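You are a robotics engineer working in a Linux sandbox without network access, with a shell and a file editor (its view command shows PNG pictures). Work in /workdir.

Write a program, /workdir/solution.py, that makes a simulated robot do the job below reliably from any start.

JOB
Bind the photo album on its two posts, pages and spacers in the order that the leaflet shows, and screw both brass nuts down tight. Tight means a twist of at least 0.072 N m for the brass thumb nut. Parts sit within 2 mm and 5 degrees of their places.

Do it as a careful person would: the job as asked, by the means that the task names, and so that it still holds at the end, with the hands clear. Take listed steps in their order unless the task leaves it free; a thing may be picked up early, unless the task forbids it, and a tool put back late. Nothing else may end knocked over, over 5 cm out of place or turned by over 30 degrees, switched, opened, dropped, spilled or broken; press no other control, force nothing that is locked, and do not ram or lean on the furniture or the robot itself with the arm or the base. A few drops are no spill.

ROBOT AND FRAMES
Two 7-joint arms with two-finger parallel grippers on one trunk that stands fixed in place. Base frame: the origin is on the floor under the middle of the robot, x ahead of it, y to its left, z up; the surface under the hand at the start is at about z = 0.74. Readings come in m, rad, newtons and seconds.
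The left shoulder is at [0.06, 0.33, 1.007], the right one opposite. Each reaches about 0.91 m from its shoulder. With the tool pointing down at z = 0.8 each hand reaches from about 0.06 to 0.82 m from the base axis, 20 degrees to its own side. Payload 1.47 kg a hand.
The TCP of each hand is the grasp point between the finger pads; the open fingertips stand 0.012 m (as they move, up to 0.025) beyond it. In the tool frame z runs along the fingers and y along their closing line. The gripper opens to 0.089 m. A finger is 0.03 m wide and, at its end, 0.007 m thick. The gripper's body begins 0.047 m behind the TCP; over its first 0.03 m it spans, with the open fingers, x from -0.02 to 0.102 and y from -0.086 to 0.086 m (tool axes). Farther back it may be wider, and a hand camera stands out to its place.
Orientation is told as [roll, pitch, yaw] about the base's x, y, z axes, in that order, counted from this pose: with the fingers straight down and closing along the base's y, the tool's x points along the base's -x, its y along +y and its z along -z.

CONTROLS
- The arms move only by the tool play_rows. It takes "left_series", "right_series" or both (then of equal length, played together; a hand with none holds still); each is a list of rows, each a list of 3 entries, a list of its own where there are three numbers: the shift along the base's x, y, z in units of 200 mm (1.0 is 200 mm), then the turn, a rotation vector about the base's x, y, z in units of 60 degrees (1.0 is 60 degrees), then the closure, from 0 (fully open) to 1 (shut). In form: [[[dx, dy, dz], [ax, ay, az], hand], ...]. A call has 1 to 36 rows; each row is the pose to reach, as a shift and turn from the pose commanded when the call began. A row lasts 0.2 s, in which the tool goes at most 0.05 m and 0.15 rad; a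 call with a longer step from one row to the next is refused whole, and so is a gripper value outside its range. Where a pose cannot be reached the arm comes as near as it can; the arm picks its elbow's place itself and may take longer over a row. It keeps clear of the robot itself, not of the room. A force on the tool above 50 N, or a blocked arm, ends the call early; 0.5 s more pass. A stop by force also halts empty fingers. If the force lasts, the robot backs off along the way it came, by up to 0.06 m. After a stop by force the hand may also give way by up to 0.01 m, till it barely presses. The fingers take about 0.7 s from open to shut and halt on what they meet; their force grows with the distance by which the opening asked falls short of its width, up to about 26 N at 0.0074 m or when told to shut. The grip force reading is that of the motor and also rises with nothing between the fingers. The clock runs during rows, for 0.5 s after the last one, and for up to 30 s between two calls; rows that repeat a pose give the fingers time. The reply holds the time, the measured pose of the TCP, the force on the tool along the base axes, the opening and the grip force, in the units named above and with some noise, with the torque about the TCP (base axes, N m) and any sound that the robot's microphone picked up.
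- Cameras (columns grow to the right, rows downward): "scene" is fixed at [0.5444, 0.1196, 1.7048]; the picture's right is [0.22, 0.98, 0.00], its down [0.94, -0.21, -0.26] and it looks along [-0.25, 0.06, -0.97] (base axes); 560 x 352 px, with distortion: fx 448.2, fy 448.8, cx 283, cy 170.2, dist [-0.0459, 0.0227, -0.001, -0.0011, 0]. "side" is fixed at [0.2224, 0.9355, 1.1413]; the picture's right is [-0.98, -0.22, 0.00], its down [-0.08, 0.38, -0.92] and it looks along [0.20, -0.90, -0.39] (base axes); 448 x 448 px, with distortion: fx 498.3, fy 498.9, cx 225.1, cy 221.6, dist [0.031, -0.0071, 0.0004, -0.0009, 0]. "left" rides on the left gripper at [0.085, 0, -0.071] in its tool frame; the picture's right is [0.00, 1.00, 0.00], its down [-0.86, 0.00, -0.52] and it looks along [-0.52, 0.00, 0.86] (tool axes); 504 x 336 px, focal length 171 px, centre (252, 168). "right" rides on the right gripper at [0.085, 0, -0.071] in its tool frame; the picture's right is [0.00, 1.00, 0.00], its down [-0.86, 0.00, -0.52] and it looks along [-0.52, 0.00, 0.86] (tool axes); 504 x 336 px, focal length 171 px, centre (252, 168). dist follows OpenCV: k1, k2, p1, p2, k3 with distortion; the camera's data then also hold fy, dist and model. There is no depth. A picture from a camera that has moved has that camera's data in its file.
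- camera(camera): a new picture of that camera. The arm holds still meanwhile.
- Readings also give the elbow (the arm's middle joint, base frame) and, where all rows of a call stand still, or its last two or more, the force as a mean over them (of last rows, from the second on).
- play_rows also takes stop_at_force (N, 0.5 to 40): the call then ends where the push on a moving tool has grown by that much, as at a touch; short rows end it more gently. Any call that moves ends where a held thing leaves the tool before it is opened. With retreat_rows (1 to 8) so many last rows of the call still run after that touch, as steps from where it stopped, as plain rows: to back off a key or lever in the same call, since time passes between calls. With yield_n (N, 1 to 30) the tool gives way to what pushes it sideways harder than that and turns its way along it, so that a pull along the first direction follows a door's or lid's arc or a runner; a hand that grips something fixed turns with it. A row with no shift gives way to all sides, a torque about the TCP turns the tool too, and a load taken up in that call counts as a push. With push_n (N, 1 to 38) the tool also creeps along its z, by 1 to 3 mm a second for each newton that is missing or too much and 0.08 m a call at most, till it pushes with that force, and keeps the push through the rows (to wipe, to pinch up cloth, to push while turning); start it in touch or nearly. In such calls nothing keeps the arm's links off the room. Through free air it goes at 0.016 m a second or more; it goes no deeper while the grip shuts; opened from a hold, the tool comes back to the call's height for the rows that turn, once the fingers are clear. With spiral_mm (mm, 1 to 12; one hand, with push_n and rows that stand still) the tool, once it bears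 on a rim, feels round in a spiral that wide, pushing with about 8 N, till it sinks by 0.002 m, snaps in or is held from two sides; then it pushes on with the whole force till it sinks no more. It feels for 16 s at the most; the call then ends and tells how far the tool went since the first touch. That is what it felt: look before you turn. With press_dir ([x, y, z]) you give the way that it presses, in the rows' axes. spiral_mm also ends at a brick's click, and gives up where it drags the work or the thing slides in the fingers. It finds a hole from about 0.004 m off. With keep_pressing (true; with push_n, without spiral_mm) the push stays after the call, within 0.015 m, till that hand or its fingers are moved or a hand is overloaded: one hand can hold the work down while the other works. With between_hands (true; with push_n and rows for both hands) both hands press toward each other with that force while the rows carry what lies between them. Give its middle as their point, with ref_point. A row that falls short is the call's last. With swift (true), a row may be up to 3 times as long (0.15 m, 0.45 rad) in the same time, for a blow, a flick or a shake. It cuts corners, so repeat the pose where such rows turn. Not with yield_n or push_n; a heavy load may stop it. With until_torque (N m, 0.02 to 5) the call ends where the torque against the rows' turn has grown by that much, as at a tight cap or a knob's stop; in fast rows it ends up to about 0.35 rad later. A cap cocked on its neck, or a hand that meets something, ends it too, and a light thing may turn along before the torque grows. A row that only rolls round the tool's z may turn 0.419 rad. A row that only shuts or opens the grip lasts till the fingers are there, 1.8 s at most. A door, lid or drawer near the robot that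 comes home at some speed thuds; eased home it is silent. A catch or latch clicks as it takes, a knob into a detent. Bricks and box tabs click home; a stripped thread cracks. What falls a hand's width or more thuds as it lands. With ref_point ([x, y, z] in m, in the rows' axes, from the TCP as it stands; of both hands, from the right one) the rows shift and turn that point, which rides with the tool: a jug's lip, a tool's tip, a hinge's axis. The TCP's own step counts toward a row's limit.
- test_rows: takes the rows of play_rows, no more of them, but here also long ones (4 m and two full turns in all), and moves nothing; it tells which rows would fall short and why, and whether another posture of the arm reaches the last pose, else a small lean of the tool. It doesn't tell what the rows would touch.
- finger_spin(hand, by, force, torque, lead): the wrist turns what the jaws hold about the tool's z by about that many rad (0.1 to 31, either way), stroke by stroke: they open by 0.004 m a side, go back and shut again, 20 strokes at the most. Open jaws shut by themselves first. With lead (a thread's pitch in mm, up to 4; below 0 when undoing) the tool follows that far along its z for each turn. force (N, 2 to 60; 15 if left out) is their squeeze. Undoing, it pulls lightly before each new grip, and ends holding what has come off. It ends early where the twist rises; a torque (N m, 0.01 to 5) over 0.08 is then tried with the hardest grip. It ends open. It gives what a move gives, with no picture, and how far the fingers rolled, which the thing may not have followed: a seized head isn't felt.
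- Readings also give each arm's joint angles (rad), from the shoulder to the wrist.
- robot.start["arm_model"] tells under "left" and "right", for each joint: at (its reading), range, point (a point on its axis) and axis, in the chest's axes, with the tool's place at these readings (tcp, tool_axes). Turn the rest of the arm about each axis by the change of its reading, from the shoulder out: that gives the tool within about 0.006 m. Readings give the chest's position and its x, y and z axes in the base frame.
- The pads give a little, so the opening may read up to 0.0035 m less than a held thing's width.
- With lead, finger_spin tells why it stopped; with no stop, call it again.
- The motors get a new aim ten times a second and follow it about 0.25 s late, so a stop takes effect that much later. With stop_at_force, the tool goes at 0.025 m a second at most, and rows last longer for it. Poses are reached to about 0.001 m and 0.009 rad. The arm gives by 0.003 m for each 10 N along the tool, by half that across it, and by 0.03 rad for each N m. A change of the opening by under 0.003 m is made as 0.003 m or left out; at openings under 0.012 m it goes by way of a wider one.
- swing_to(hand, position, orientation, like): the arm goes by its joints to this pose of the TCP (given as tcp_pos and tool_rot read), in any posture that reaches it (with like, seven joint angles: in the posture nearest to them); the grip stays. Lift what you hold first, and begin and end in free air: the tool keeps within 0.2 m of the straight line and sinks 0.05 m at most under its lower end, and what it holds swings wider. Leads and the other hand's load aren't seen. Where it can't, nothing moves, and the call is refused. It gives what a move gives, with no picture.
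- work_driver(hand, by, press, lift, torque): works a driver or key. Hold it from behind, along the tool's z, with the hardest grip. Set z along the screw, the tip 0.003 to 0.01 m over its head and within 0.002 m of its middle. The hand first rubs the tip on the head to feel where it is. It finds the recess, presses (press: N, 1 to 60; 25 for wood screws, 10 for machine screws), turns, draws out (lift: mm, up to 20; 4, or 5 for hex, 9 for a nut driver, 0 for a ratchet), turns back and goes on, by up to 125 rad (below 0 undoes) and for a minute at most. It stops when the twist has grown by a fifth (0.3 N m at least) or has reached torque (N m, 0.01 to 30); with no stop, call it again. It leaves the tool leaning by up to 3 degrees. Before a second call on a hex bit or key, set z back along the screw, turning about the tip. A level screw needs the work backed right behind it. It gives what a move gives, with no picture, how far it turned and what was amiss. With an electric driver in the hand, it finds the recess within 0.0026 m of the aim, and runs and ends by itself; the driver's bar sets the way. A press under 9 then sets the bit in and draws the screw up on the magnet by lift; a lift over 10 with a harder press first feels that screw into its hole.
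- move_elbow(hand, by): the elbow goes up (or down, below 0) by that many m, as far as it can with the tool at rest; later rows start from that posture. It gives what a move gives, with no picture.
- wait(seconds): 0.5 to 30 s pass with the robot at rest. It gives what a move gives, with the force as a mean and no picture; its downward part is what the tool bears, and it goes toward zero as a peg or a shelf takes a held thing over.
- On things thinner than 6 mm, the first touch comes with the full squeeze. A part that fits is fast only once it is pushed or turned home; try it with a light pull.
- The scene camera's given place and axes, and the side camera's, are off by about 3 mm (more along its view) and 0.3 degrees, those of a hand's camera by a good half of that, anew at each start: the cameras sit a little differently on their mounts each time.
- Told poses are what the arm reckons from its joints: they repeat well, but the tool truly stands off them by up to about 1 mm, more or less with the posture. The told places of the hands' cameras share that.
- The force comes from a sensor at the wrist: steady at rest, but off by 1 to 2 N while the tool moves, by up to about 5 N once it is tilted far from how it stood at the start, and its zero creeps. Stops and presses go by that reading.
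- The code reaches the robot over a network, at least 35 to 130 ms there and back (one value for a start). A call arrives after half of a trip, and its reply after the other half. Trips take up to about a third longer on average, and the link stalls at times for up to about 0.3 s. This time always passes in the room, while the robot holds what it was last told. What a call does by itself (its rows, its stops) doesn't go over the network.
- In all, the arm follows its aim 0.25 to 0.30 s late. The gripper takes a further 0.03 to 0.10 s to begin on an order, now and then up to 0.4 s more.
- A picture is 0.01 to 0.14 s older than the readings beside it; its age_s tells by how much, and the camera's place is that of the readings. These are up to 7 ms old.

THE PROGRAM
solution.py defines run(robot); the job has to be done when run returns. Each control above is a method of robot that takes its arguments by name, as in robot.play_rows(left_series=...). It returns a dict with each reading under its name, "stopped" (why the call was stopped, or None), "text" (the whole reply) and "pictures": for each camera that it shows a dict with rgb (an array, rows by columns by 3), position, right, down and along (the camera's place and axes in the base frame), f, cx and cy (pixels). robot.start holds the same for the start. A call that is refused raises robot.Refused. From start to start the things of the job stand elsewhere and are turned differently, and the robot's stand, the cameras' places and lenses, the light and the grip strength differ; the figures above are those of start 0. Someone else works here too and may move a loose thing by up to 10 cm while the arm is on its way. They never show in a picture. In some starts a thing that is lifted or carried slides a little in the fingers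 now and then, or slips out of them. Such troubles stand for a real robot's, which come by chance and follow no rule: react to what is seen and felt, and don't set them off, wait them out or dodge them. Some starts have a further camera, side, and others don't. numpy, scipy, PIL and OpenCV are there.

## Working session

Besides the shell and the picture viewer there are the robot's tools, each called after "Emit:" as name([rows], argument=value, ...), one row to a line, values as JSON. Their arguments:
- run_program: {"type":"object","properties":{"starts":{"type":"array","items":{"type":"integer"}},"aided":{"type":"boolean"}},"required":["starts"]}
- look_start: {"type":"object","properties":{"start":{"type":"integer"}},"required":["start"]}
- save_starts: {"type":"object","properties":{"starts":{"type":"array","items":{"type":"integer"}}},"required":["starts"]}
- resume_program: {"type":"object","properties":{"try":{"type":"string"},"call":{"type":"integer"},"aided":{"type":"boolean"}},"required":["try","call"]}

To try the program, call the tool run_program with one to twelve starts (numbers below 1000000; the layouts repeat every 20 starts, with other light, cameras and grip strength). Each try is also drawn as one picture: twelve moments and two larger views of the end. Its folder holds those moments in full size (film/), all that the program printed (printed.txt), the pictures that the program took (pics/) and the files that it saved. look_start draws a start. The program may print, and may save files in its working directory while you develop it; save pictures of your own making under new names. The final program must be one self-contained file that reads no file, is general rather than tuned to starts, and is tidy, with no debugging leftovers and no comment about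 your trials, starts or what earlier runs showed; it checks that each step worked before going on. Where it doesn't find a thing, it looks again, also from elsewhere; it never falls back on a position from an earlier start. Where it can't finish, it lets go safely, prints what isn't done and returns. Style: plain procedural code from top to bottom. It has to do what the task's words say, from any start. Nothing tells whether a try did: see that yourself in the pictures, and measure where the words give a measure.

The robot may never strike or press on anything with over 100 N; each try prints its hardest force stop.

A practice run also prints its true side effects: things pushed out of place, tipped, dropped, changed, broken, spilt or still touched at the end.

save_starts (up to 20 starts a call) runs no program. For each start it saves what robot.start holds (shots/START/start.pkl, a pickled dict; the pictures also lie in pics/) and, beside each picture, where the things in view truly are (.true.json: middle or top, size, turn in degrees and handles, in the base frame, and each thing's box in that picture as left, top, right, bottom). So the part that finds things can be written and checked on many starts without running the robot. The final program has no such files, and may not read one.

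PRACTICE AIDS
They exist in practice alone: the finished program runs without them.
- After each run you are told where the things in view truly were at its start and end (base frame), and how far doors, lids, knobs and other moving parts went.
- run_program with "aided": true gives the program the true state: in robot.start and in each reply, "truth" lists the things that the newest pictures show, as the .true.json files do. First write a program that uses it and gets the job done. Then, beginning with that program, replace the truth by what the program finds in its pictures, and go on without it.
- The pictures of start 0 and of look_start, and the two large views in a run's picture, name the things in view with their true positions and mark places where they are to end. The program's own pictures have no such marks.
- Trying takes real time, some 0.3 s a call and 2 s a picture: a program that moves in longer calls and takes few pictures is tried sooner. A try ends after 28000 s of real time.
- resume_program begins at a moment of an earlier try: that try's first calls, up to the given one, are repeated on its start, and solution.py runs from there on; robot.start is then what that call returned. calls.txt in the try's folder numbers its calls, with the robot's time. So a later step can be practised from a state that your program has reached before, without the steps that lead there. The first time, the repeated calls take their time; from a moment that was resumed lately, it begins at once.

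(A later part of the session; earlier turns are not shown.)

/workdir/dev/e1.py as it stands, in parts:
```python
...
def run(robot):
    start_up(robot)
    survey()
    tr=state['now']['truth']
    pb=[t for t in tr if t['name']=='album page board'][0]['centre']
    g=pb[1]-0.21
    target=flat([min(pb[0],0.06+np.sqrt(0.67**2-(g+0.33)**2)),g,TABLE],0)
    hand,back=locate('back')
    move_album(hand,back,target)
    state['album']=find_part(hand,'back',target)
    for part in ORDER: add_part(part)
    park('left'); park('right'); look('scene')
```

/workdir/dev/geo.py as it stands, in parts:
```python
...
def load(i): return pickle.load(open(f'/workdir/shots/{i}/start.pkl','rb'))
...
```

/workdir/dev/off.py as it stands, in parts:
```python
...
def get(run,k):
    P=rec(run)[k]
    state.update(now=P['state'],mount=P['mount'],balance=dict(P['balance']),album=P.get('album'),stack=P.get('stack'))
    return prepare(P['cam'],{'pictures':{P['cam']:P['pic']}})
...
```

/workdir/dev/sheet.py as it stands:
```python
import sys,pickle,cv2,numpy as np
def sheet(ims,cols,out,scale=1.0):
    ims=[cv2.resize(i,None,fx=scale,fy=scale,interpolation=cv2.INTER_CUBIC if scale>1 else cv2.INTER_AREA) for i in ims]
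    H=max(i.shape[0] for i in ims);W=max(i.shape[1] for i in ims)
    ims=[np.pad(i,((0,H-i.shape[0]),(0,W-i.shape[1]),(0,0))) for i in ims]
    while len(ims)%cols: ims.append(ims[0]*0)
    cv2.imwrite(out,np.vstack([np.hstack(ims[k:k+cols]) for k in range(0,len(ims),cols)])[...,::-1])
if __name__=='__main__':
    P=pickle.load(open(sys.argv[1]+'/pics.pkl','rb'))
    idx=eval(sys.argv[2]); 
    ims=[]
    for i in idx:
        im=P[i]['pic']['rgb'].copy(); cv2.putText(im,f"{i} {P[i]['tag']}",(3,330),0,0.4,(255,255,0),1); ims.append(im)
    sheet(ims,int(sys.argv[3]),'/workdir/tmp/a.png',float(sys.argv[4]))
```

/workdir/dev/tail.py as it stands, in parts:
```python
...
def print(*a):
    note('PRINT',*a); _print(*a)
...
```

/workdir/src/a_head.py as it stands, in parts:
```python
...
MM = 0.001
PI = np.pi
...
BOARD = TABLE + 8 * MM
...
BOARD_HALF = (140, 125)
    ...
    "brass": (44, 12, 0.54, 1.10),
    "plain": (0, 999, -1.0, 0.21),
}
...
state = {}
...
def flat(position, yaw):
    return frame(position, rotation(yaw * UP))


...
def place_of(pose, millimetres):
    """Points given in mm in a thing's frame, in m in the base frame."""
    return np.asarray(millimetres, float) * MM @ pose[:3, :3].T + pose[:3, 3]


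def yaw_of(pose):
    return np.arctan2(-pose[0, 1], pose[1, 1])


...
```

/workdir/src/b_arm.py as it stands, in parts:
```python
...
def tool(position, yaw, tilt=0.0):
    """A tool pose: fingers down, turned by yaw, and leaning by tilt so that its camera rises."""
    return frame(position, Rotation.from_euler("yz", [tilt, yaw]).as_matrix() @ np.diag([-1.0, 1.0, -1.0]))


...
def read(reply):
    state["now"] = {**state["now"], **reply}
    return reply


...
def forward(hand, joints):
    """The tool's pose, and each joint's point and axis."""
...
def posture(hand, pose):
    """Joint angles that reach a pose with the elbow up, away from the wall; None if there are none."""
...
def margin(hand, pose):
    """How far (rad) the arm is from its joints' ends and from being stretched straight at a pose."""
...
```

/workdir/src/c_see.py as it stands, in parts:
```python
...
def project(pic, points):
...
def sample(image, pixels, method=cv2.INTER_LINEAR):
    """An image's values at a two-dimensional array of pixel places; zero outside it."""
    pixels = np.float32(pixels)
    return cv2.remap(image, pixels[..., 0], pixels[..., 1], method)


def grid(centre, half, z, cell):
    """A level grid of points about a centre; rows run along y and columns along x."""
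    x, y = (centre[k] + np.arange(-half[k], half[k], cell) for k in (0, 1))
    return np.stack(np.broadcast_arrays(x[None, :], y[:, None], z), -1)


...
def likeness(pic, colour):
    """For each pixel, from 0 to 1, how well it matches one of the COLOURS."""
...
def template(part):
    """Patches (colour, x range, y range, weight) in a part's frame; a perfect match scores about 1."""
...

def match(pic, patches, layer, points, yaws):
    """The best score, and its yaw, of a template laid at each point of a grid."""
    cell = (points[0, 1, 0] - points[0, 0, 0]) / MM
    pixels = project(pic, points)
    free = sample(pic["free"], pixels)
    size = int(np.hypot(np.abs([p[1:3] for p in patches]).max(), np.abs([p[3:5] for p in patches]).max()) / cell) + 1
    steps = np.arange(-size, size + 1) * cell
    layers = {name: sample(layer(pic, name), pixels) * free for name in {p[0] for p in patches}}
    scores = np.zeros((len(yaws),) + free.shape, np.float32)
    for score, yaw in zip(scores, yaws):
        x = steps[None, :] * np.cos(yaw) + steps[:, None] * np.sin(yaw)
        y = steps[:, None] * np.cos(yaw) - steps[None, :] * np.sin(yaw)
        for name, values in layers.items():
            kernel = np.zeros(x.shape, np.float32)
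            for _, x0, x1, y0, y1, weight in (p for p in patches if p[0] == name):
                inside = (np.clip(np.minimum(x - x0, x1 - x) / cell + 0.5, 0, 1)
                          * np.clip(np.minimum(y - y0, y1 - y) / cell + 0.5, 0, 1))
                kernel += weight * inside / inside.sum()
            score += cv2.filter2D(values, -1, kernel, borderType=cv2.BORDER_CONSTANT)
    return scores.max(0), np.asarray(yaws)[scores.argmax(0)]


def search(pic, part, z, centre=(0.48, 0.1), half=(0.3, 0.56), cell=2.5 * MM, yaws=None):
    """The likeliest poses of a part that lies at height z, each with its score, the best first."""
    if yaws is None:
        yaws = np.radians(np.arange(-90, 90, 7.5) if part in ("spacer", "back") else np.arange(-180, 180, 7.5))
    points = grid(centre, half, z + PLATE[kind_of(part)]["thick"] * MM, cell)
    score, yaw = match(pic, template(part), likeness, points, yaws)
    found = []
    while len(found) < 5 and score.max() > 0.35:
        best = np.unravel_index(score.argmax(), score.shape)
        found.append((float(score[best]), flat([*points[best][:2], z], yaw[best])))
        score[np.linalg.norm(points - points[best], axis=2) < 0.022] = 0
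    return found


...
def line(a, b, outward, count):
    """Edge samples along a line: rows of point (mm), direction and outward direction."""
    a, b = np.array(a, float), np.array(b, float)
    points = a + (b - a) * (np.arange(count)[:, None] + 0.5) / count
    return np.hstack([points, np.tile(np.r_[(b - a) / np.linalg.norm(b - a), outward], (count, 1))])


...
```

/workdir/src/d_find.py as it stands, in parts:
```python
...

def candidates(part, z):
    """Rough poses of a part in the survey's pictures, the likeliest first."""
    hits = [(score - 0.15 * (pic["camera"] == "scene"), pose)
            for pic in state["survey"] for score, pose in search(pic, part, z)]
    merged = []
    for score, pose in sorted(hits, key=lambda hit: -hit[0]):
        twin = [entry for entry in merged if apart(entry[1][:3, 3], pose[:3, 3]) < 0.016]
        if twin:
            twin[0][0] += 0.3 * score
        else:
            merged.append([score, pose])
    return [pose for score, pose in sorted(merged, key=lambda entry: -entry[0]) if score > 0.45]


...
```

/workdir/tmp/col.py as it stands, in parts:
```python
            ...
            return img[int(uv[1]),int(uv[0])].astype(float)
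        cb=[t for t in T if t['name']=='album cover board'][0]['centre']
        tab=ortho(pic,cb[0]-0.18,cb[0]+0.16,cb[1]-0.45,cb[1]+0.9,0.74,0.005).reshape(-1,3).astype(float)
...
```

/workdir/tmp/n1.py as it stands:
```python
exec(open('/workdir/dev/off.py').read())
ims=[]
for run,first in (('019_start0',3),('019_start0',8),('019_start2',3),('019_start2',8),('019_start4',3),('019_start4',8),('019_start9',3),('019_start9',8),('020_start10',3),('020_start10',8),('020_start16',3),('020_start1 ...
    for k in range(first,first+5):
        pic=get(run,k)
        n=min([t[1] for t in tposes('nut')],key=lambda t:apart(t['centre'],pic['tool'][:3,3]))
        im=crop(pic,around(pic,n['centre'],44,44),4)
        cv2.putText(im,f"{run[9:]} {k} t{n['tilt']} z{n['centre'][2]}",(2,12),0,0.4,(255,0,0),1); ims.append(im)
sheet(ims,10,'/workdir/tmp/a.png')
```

View /workdir/tmp/a.png

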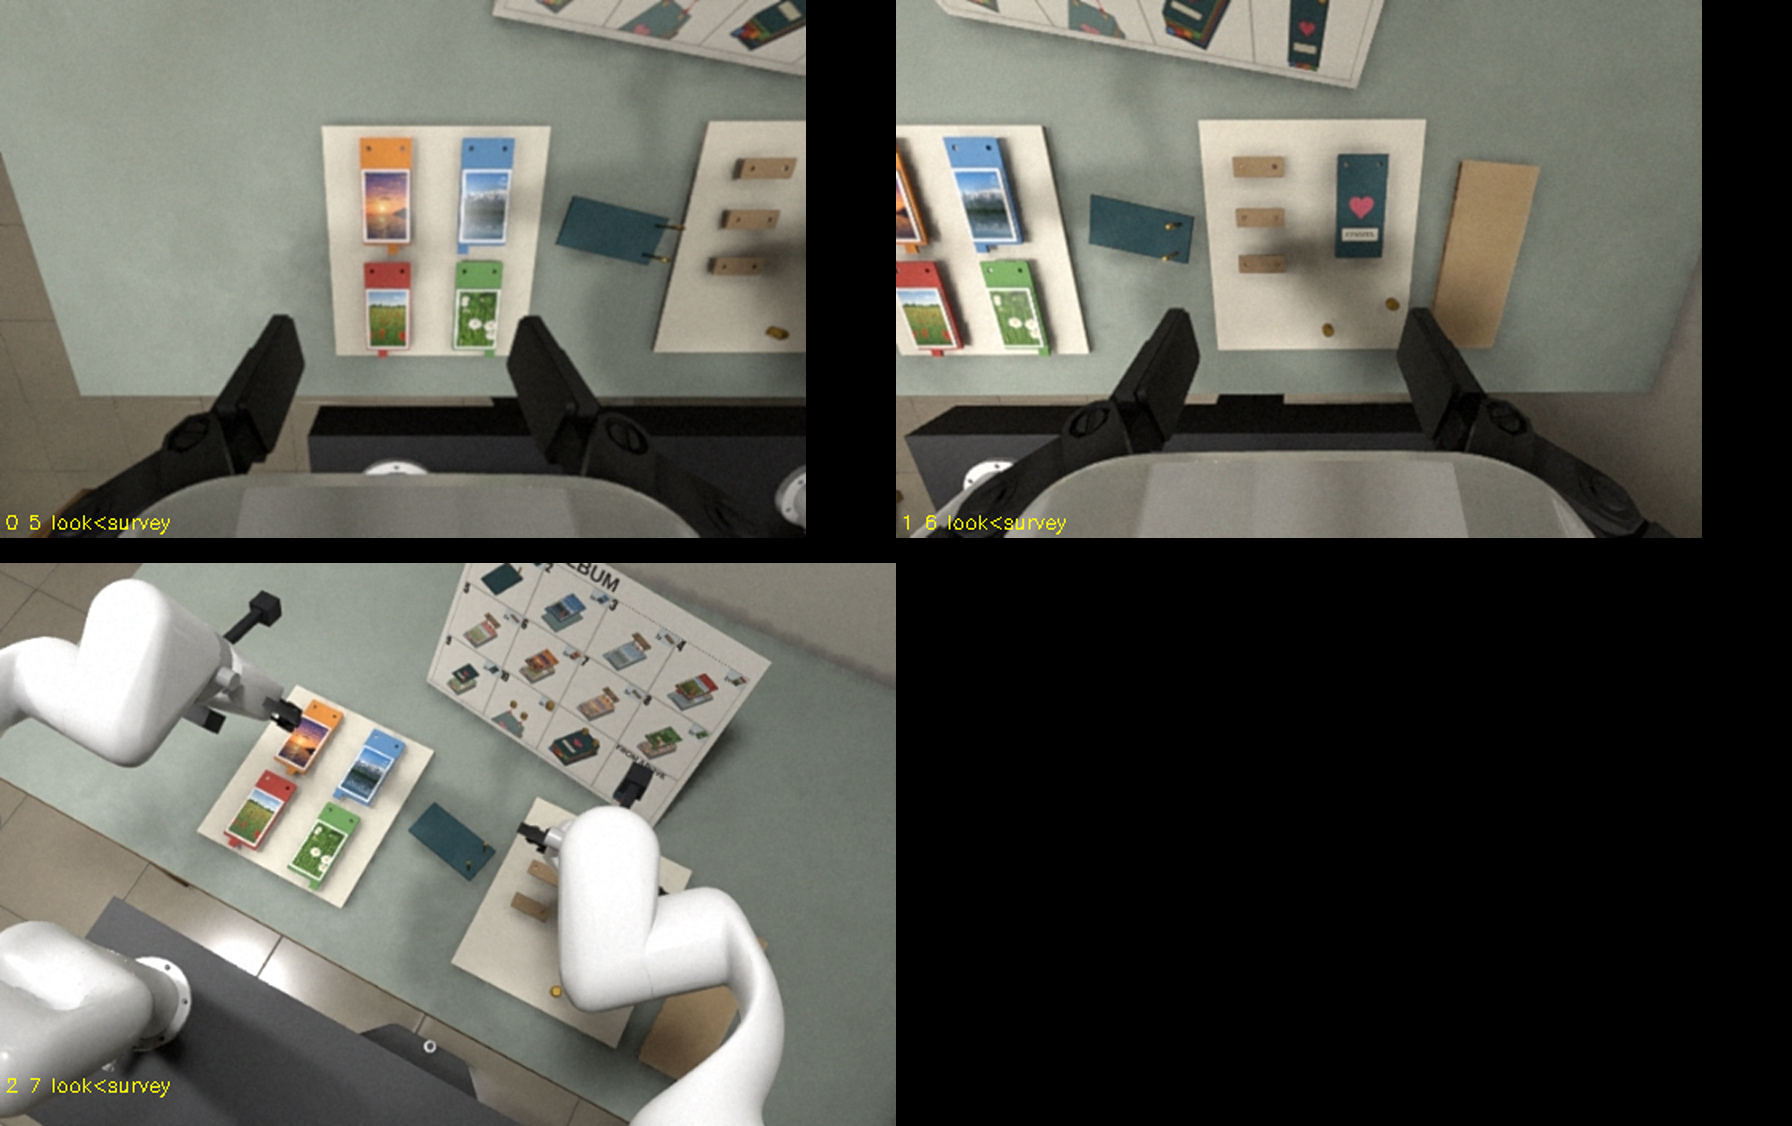

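```bash
cd /workdir && for s in 10 19; do grep -v "^#\|camera\|^ \|^Trace\|^<\|^$" runs/020_start$s/log.txt | tail -7 | cut -c1-200; done; python3 - <<'E'
import pickle
for s in (10,19):
    P=pickle.load(open(f'/workdir/runs/020_start{s}/pics.pkl','rb'))
    for p in P[3:]: print(s,p['state']['right_elbow'],p['state']['right_joint angles'])
E
sed -i "s/    for k in range(first,first+5):/    for k in range(first,first+5):\n        if k>=len(rec(run)): ims.append(ims[0]*0); continue/" tmp/n1.py; python3 tmp/n1.py
```

```text
4 t10.3 play_rows set_gap<survey  R p[439.8, -119.8, 980.3] r[-0.002, 0.3, 3.138] F[-0.4, -0.2, 0.1] T[0.02, -0.05, 0.0] w88.7 g0.0 j3=0.00 j7=0.71 E[-0.2, 0.2, 0.3]
['stopped', 'text', 'taken', 'truth', 'pictures']taken
8 t12.6 play_rows move<travel  R p[244.4, -252.0, 839.7] r[-0.002, 0.002, -3.14] F[-0.3, 0.1, 0.2] T[-0.01, -0.05, 0.01] w88.7 g0.1 j3=-0.16 j7=0.51 E[-0.6, 0.0, -0.3]
10 t13.9 play_rows move  R p[230.4, -252.4, 808.3] r[0.0, 0.0, -3.14] F[-0.2, 0.2, -0.1] T[-0.03, -0.05, 0.0] w88.7 g0.1 j3=-0.76 j7=0.91 E[0.4, -0.4, 0.3]
12 t15.3 play_rows move  R p[295.5, -252.5, 808.1] r[0.0, 0.0, -3.14] F[-0.2, 0.1, 0.2] T[-0.01, -0.03, 0.0] w88.7 g0.2 j3=-0.93 j7=0.86 E[0.5, -0.5, 0.1]
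14 t18.2 play_rows move  R p[302.3, -262.7, 807.8] r[0.0, -0.007, -1.845] F[0.1, -0.4, 0.1] T[0.05, 0.01, -0.01] w88.7 g0.1 j3=-1.15 j7=-0.33 E[-0.0, -1.1, -0.2]
16 t20.0 play_rows move  R p[303.3, -262.9, 807.9] r[0.005, -0.005, -1.852] F[-0.4, 0.3, 0.1] T[-0.04, -0.05, 0.0] w88.7 g0.1 j3=-1.14 j7=-0.32 STOP:stopped in row 2 (right hand): the arm was blocked 
10 t13.5 play_rows move  R p[274.0, -150.9, 808.3] r[0.001, -0.002, 3.14] F[0.1, -0.1, 0.1] T[0.03, 0.01, 0.01] w88.8 g0.1 j3=0.01 j7=0.69 E[0.0, 0.1, 0.3]
12 t15.0 play_rows move  R p[339.5, -151.5, 808.1] r[0.001, -0.002, 3.14] F[-0.1, 0.0, 0.3] T[0.0, -0.01, 0.0] w88.8 g0.0 j3=-0.05 j7=0.58 E[0.5, -0.5, 0.1]
14 t17.8 play_rows move  R p[346.3, -160.7, 808.0] r[-0.002, 0.0, -1.84] F[0.0, -0.1, 0.0] T[0.01, -0.01, 0.0] w88.8 g0.1 j3=-0.18 j7=-0.73 E[-0.0, -0.1, 0.0]
16 t22.4 play_rows move  R p[346.3, -141.7, 807.8] r[0.003, 0.0, 1.839] F[0.2, 0.0, -0.1] T[0.0, 0.03, 0.0] w88.8 g0.1 j3=0.11 j7=1.86 E[-0.0, -0.3, -0.2]
18 t23.5 play_rows move<rise<travel  R p[346.5, -141.1, 825.4] r[0.002, 0.0, 1.841] F[0.0, 0.2, 0.1] T[-0.02, 0.01, 0.0] w88.8 g0.0 j3=0.02 j7=1.88 E[0.2, 0.4, 0.4]
19 t26.3 play_rows move<travel  R p[232.0, -232.0, 839.9] r[-0.005, 0.003, -3.136] F[0.2, -0.1, 0.2] T[0.02, 0.03, 0.0] w88.8 g0.2 j3=-0.22 j7=0.66 E[0.0, 0.0, -0.1]
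21 t28.5 play_rows move  R p[225.4, -235.9, 823.3] r[0.007, -0.004, 3.138] F[0.1, -0.2, -0.1] T[0.03, 0.01, 0.01] w88.8 g0.2 j3=-0.23 j7=0.68 STOP:stopped in row 2 (right hand): the arm was blocked (f
10 [-0.108, -0.4351, 1.229] [0.515, -0.902, -0.162, 3.112, -0.159, 0.929, 0.508]
10 [-0.0529, -0.5291, 1.197] [0.895, -1.002, -0.763, 3.161, -0.771, 0.988, 0.909]
10 [0.0199, -0.49, 1.2549] [1.065, -0.677, -0.932, 2.96, -0.78, 0.796, 0.859]
10 [0.034, -0.5389, 1.2171] [1.22, -0.848, -1.148, 2.916, -0.991, 0.963, -0.328]
19 [0.007, -0.3721, 1.297] [0.67, -0.407, -0.007, 2.843, -0.007, 0.702, 0.67]
19 [0.023, -0.3589, 1.3011] [0.684, -0.337, 0.014, 2.904, 0.009, 0.576, 0.693]
19 [0.0691, -0.3271, 1.3047] [0.62, -0.147, -0.054, 2.73, -0.014, 0.56, 0.581]
19 [0.0729, -0.3318, 1.3042] [0.71, -0.147, -0.183, 2.728, -0.049, 0.559, -0.733]
19 [0.075, -0.3161, 1.3041] [0.471, -0.112, 0.113, 2.693, 0.024, 0.562, 1.864]
19 [-0.0931, -0.4671, 1.223] [0.672, -0.932, -0.222, 3.119, -0.216, 0.948, 0.66]
```

View /workdir/tmp/a.png

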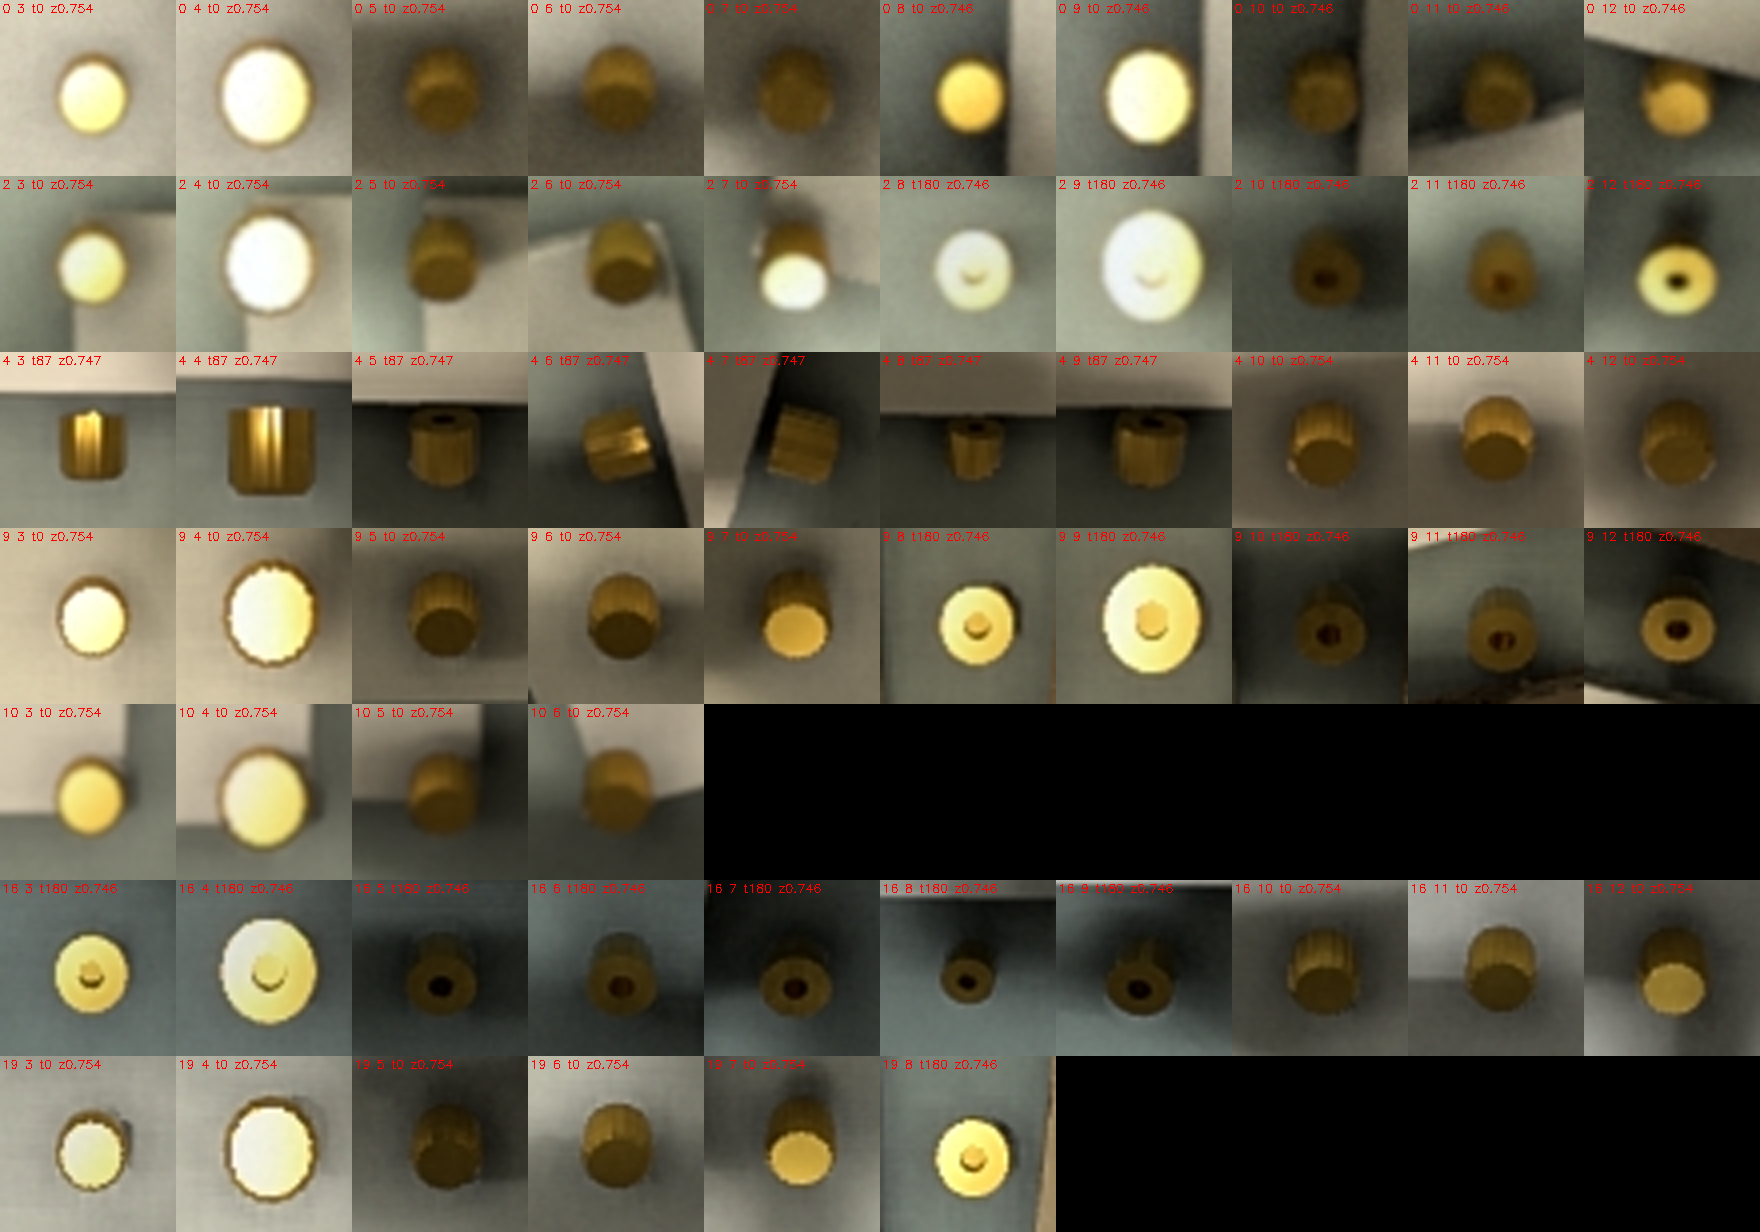

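View /workdir/runs/020_start10/film.png

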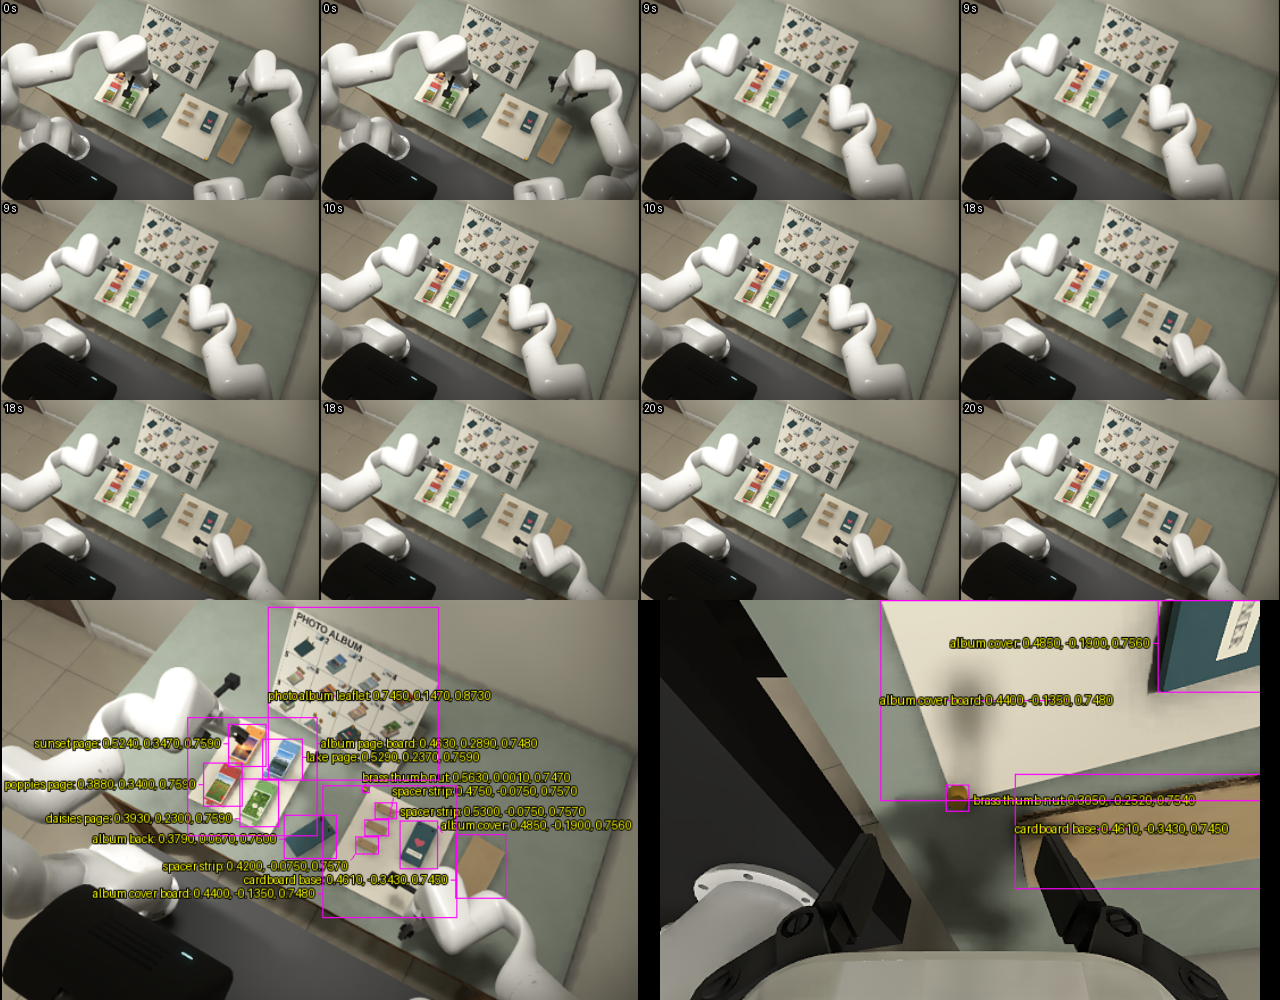

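```bash
cd /workdir && cat > tmp/ik1.py <<'E'
exec(open('/workdir/dev/off.py').read())
import sys; sys.path.insert(0,'tmp'); import tr
s=tr.load(0); state.update(now=s,model=s['arm_model'])
print(np.array(state['model']['right']['range']).T)
for h,spots in (('right',[(0.30,-0.14),(0.30,0.0),(0.35,-0.09),(0.40,-0.04),(0.45,-0.04),(0.45,0.06)]),('left',[(0.30,-0.14),(0.30,0.0),(0.45,-0.04)])):
  for sp in spots:
    row=[]
    for az in range(-180,180,30):
        T=tool([sp[0],sp[1],0.77],np.radians(az),np.radians(62))
        j=posture(h,T)
        row.append('  --  ' if j is None else f"{margin(h,T):5.2f} ")
    print(h,sp,''.join(row))
print(list(range(-180,180,30)))
T=tool([0.3,0,0.77],PI,np.radians(62)); print(T)
for az in (-180,-150,-120,-90,90,120,150): 
    j=posture('right',tool([0.35,-0.09,0.77],np.radians(az),np.radians(62))); print(az,j, None if j is None else forward('right',j)[1][[3,5]].round(2).tolist())
E
python3 tmp/ik1.py
```

```text
[[-3.05 -2.02 -3.05 -0.05 -3.05 -1.66 -3.05]
 [ 3.05  2.06  3.05  3.16  3.05  3.11  3.05]]
right (0.3, -0.14) -0.01 -0.31 -0.08  0.05  0.16  0.18  0.11 -0.04  0.03  0.15  0.19  0.12 
right (0.3, 0.0)  0.20  0.03  0.07  0.10  0.26  0.33  0.28  0.12 -0.03  0.20  0.31  0.31 
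right (0.35, -0.09)  0.08 -0.01 -0.02  0.14  0.26  0.27  0.18 -0.01  0.07  0.23  0.28  0.22 
right (0.4, -0.04)  0.18  0.23  0.04  0.23  0.36  0.38  0.27  0.03  0.12  0.32  0.39  0.34 
right (0.45, -0.04)  0.21  0.32  0.11  0.32  0.44  0.44  0.23   --    --   0.40  0.45  0.38 
right (0.45, 0.06)  0.37  0.09  0.09  0.37  0.53  0.58   --    --    --    --   0.58  0.53 
left (0.3, -0.14)  0.44  0.53  0.35   --    --    --   0.51  0.52  0.41  0.19  0.43  0.24 
left (0.3, 0.0)  0.20  0.31  0.31  0.20 -0.03  0.12  0.28  0.33  0.26  0.10  0.07  0.03 
left (0.45, -0.04)  0.34  0.50  0.55   --    --    --    --   0.55  0.51  0.36  0.10  0.06 
[-180, -150, -120, -90, -60, -30, 0, 30, 60, 90, 120, 150]
[[ 0.47 -0.    0.88  0.3 ]
 [-0.   -1.   -0.    0.  ]
 [ 0.88  0.   -0.47  0.77]
 [ 0.    0.    0.    1.  ]]
-180 [ 1.13  0.24  0.    2.74 -1.93  1.02  2.98] [[0.11, -0.22, 1.28], [0.17, -0.1, 0.95]]
-150 [ 0.9   0.92  0.    2.85  0.33 -1.67  0.22] [[0.22, -0.12, 1.14], [0.14, -0.23, 0.82]]
-120 [ 0.41  0.17  0.    2.87  2.47  1.01 -3.07] [[0.15, -0.29, 1.29], [0.25, -0.25, 0.95]]
-90 [ 0.21  0.29  0.    2.65  1.67  1.05 -2.92] [[0.19, -0.3, 1.27], [0.33, -0.27, 0.95]]
90 [ 1.01  0.76  0.    1.77 -0.49  1.62  2.83] [[0.19, -0.13, 1.18], [0.33, 0.09, 0.95]]
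120 [ 1.15  0.58  0.    2.11 -0.82  1.37  2.77] [[0.14, -0.14, 1.22], [0.23, 0.06, 0.95]]
150 [ 1.21  0.4   0.    2.45 -1.27  1.15  2.83] [[0.12, -0.18, 1.26], [0.18, -0.02, 0.95]]
```

```bash
cd /workdir && cat > tmp/b1.py <<'E'
exec(open('/workdir/dev/off.py').read())
runs=sorted(os.path.basename(r) for r in glob.glob('runs/019_*')+glob.glob('runs/020_*'))
ims=[]
for run in runs:
    out=[]
    for k in (0,1):
        pic=get(run,k); b=[t for t in state['now']['truth'] if t['name']==('album page board','album cover board')[k]][0]
        T=flat(b['centre'],np.radians(b['yaw']+90))
        im=cv2.GaussianBlur(pic['image'],(0,0),0.8)*np.float32(state['balance'][pic['camera']])
        w=np.log((im[...,0]+1)/(im[...,1]+1))
        def ring(d): return np.array([[(x,s*(125+d),0) for x in np.linspace(-130,130,40) for s in (1,-1)]+[(s*(140+d),y,0) for y in np.linspace(-115,115,40) for s in (1,-1)]])
        for d in (-8,10):
            px=project(pic,place_of(T,ring(d))); v=sample(w,px)[sample(pic['free'],px)>0.9]
            out.append(np.percentile(v,[10,50,90]).round(2))
        if run in runs[:6]: ims.append(np.uint8(np.clip((w+0.15)/0.3,0,1)*255)[...,None].repeat(3,2))
    print(run,*out)
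sheet(ims,4,'tmp/a.png',0.7)
E
python3 tmp/b1.py
```

```text
019_start0 [-0.04 -0.01  0.01] [-0.07 -0.07 -0.06] [-0.    0.01  0.02] [-0.07 -0.06 -0.05]
019_start1 [-0.    0.01  0.04] [-0.07 -0.07 -0.06] [0.   0.01 0.02] [-0.08 -0.07 -0.06]
019_start2 [-0.06 -0.05 -0.02] [-0.07 -0.07 -0.06] [-0.03 -0.02  0.02] [-0.07 -0.07 -0.06]
019_start3 [-0.04  0.    0.01] [-0.07 -0.07 -0.06] [0.01 0.01 0.02] [-0.08 -0.07 -0.06]
019_start4 [-0.05 -0.04  0.01] [-0.07 -0.07 -0.06] [-0.    0.01  0.03] [-0.07 -0.06 -0.06]
019_start5 [-0.04 -0.04 -0.02] [-0.07 -0.07 -0.06] [-0.01  0.    0.01] [-0.07 -0.07 -0.06]
019_start6 [-0.03 -0.01  0.01] [-0.08 -0.07 -0.06] [-0.    0.01  0.01] [-0.07 -0.07 -0.06]
019_start7 [-0.02 -0.    0.04] [-0.08 -0.07 -0.06] [0.   0.01 0.02] [-0.07 -0.07 -0.06]
019_start8 [-0.03 -0.01  0.06] [-0.07 -0.07 -0.06] [-0.01  0.    0.01] [-0.08 -0.07 -0.06]
019_start9 [-0.03 -0.01  0.03] [-0.08 -0.07 -0.06] [-0.    0.01  0.01] [-0.07 -0.07 -0.06]
020_start10 [-0.02  0.    0.08] [-0.08 -0.07 -0.06] [-0.    0.01  0.01] [-0.08 -0.07 -0.07]
020_start11 [-0.01  0.01  0.05] [-0.07 -0.06 -0.05] [-0.    0.01  0.01] [-0.07 -0.07 -0.06]
020_start14 [-0.    0.01  0.06] [-0.07 -0.06 -0.06] [-0.02  0.01  0.01] [-0.07 -0.07 -0.06]
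020_start16 [-0.01  0.01  0.05] [-0.08 -0.07 -0.06] [0.01 0.02 0.03] [-0.08 -0.07 -0.06]
020_start17 [-0.05 -0.02  0.01] [-0.07 -0.07 -0.06] [-0.    0.    0.01] [-0.08 -0.07 -0.06]
020_start18 [-0.05 -0.03  0.02] [-0.07 -0.07 -0.07] [-0.03 -0.01  0.01] [-0.08 -0.07 -0.06]
020_start19 [0.   0.01 0.02] [-0.08 -0.07 -0.07] [0.01 0.02 0.02] [-0.08 -0.07 -0.06]
```

View /workdir/tmp/a.png

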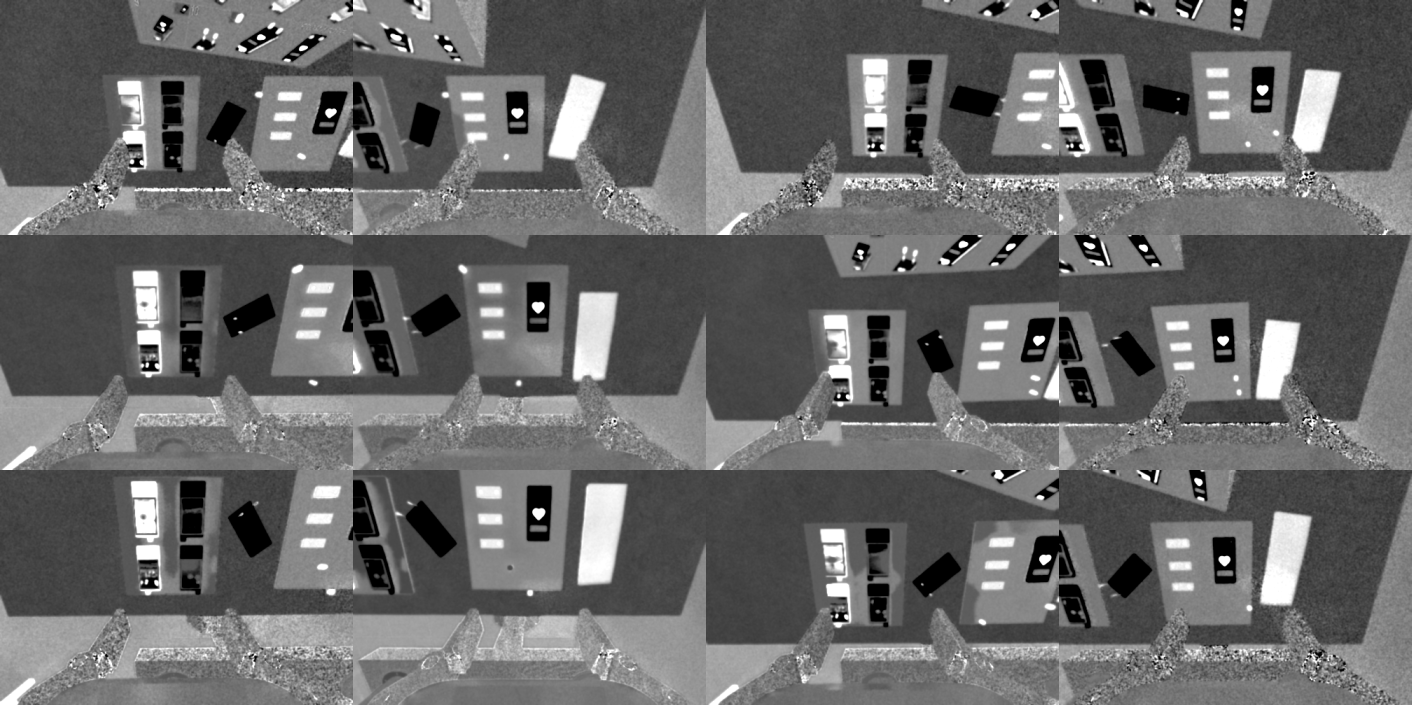

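```bash
cd /workdir && python3 - <<'E'
import re
p='src/a_head.py'; s=open(p).read()
s=s.replace('''    "plain": (0, 999''','''    "cream": (50, 38, -1.0, 0.30),
    "plain": (0, 999''')
open(p,'w').write(s)
p='src/d_find.py'; s=open(p).read()
s=s.replace('''def candidates(part, z):''','''def find_board(pic):
    """The pose of the board below a hand's survey picture, or None."""
    x, y = BOARD_HALF
    patches = [patch for side in (1, -1) for near, far, weight in ((-9, -1, 0.25), (2, 12, -0.25)) for patch in (
        ("cream", *sorted((side * (x + near), side * (x + far))), -y, y, weight),
        ("cream", -x, x, *sorted((side * (y + near), side * (y + far))), weight))]
    points = grid(pic["tool"][:2, 3], (0.4, 0.36), BOARD, 4 * MM)
    score, yaw = match(pic, patches, points, np.radians(np.arange(-30, 31, 2)))
    score[np.abs(points[..., 1] - pic["tool"][1, 3]) > 0.2] = 0
    best = np.unravel_index(score.argmax(), score.shape)
    edges = np.vstack([edge for side in (1, -1) for edge in (
        line((side * x, -y, 0), (side * x, y, 0), (side, 0, 0), 30),
        line((-x, side * y, 0), (x, side * y, 0), (0, side, 0), 30))])
    pose, share = fit([pic], flat(points[best], yaw[best]), lambda eye: edges, (5, 5, 0, 0, 0, 3), (4, 2.5, 1.5))
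    return pose if share > 0.6 and score[best] > 0.15 else None


def candidates(part, z):''')
open(p,'w').write(s)
p='src/c_see.py'; s=open(p).read()
s=s.replace("def match(pic, patches, layer, points, yaws):","def match(pic, patches, points, yaws):").replace("sample(layer(pic, name), pixels)","sample(likeness(pic, name), pixels)").replace("match(pic, template(part), likeness, points, yaws)","match(pic, template(part), points, yaws)")
open(p,'w').write(s)
E
cat > tmp/b2.py <<'E'
exec(open('/workdir/dev/off.py').read())
runs=sorted(os.path.basename(r) for r in glob.glob('runs/019_*')+glob.glob('runs/020_*'))
_fit=fit;_match=match
def fit(*a,**k):
    r=_fit(*a,**k); L.append(round(r[1],2)); return r
def match(*a):
    r=_match(*a); L.append(round(float(r[0].max()),2)); return r
for run in runs:
    out=[]
    for k in (0,1):
        pic=get(run,k); b=[t for t in state['now']['truth'] if t['name']==('album page board','album cover board')[k]][0]
        L=[];t=time.time(); p=find_board(pic)
        out+=[None if p is None else ((p[:2,3]-b['centre'][:2])*1e3).round(1), None if p is None else round(np.degrees(yaw_of(p))-b['yaw']-90,1),L]
    print(run,*out,round(time.time()-t,2))
E
python3 tmp/b2.py
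```

```text
019_start0 [-0.6 -0.1] -0.0 [0.47, np.float64(0.96)] [-0.2 -0.3] 0.1 [0.58, np.float64(1.0)] 0.1
019_start1 [-0.3  0. ] -0.1 [0.77, np.float64(1.0)] [1.  0.8] 0.4 [0.78, np.float64(1.0)] 0.1
019_start2 [-1. 31.] -0.0 [0.32, np.float64(0.62)] [ 1.2 -0.1] -0.0 [0.58, np.float64(0.98)] 0.1
019_start3 [-1.2  0.8] -0.1 [0.64, np.float64(0.91)] [-1.6 -0.9] 0.6 [0.7, np.float64(1.0)] 0.1
019_start4 None None [0.36, np.float64(0.42)] [-0.6 -0.3] 0.3 [0.65, np.float64(1.0)] 0.1
019_start5 None None [0.38, np.float64(0.58)] [-0.7  1.6] -0.2 [0.68, np.float64(1.0)] 0.1
019_start6 [ 0.6 -0.6] 0.1 [0.59, np.float64(0.96)] [-0.4  0.9] 0.0 [0.66, np.float64(1.0)] 0.1
019_start7 [0.9 0.5] -0.0 [0.82, np.float64(1.0)] [-0.7  1.2] 0.1 [0.82, np.float64(0.95)] 0.1
019_start8 [ 0.1 -0.6] -0.0 [0.73, np.float64(1.0)] [ 0.9 -0.5] 0.2 [0.8, np.float64(0.97)] 0.11
019_start9 [-0.1  0.1] 0.2 [0.6, np.float64(0.99)] [ 0.4 -1.4] 0.1 [0.77, np.float64(0.98)] 0.1
020_start10 [ 1.1 -0.9] -0.4 [0.75, np.float64(1.0)] [-0.6  0.7] 0.2 [0.74, np.float64(0.99)] 0.11
020_start11 [-0.9 -0.2] -0.1 [0.78, np.float64(0.99)] [-1.4  0.8] 0.3 [0.83, np.float64(1.0)] 0.1
020_start14 [0.4 1. ] -0.3 [0.73, np.float64(1.0)] [-1.1  0.3] -0.1 [0.54, np.float64(1.0)] 0.11
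020_start16 [-1.1  0.5] 0.2 [0.82, np.float64(1.0)] [0.3 0.1] -0.1 [0.8, np.float64(1.0)] 0.11
020_start17 [-0.3  1.5] 0.0 [0.34, np.float64(0.97)] [0.6 0.1] -0.1 [0.68, np.float64(1.0)] 0.11
020_start18 None None [0.46, np.float64(0.3)] [0.3 2.2] 0.4 [0.71, np.float64(0.98)] 0.1
020_start19 [-0.8  1. ] -0.1 [0.74, np.float64(0.97)] [-0.6  0.2] 0.0 [0.71, np.float64(0.95)] 0.11
```

```bash
cd /workdir && cat > tmp/b3.py <<'E'
exec(open('/workdir/dev/off.py').read())
runs=sorted(os.path.basename(r) for r in glob.glob('runs/019_*')+glob.glob('runs/020_*'))
for run in runs:
    pic=get(run,0); b=[t for t in state['now']['truth'] if t['name']=='album page board'][0]
    T=flat(b['centre'],np.radians(b['yaw']+90))
    def ring(d): return np.array([[(x,s*(125+d),0) for x in np.linspace(-130,130,40) for s in (1,-1)]+[(s*(140+d),y,0) for y in np.linspace(-115,115,40) for s in (1,-1)]])
    out=[]
    for d in (-5,8):
        px=project(pic,place_of(T,ring(d))); ok=sample(pic['free'],px)>0.9; v=sample(pic['hsv'],px)[ok]; c=sample(likeness(pic,'cream'),px)[ok]
        out+=[np.percentile(v[:,2],[10,50,90,99]).round(2),c.mean().round(2)]
        if d<0: out.append(np.percentile(v[c<0.5,2],[10,50]).round(2) if (c<0.5).sum()>20 else '-')
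    print(run,*out,state['balance']['left'])
E
python3 tmp/b3.py
```

```text
019_start0 [0.82 0.92 1.   1.01] 0.7 [0.71 1.  ] [0.58 0.65 0.76 0.79] 0.06 [0.96 1.01 1.03]
019_start1 [0.71 0.82 0.87 0.88] 0.97 - [0.49 0.55 0.61 0.62] 0.03 [0.98 1.01 1.01]
019_start2 [0.9  0.95 0.97 0.98] 0.16 [0.93 0.95] [0.61 0.72 0.79 0.81] 0.13 [0.97 1.01 1.02]
019_start3 [0.79 0.93 1.02 1.02] 0.83 [0.68 1.02] [0.59 0.63 0.72 0.73] 0.02 [0.98 1.02 1.  ]
019_start4 [0.88 1.   1.02 1.03] 0.53 [1.   1.01] [0.61 0.7  0.79 0.84] 0.12 [0.96 1.01 1.03]
019_start5 [0.96 1.01 1.02 1.02] 0.19 [1.01 1.02] [0.68 0.78 0.9  0.94] 0.05 [0.97 1.01 1.02]
019_start6 [0.81 0.94 1.   1.  ] 0.81 [0.71 1.  ] [0.6  0.66 0.76 0.78] 0.04 [1.   1.02 0.98]
019_start7 [0.73 0.83 0.87 0.87] 0.97 - [0.48 0.57 0.61 0.63] 0.05 [0.96 1.02 1.02]
019_start8 [0.69 0.92 0.96 0.98] 0.92 - [0.5  0.64 0.67 0.69] 0.06 [0.95 1.   1.06]
019_start9 [0.81 0.91 0.96 0.97] 0.91 - [0.56 0.64 0.69 0.69] 0.13 [0.95 1.   1.06]
020_start10 [0.83 0.91 0.97 0.98] 0.96 - [0.59 0.64 0.69 0.71] 0.05 [0.99 1.01 1.  ]
020_start11 [0.85 0.98 1.03 1.04] 0.96 - [0.6  0.69 0.77 0.8 ] 0.03 [1.06 0.99 0.96]
020_start14 [0.76 0.88 0.92 0.94] 0.98 - [0.5  0.62 0.65 0.66] 0.04 [1.01 1.01 0.98]
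020_start16 [0.79 0.89 0.96 0.98] 0.97 - [0.53 0.6  0.67 0.7 ] 0.05 [1.   1.02 0.98]
020_start17 [0.86 0.98 1.01 1.01] 0.51 [0.96 1.01] [0.58 0.69 0.76 0.79] 0.11 [0.97 1.01 1.02]
020_start18 [0.84 0.93 0.96 0.97] 0.43 [0.92 0.96] [0.58 0.69 0.77 0.8 ] 0.11 [0.96 1.02 1.02]
020_start19 [0.66 0.77 0.84 0.86] 0.96 - [0.48 0.53 0.59 0.61] 0.04 [1.   1.02 0.98]
```

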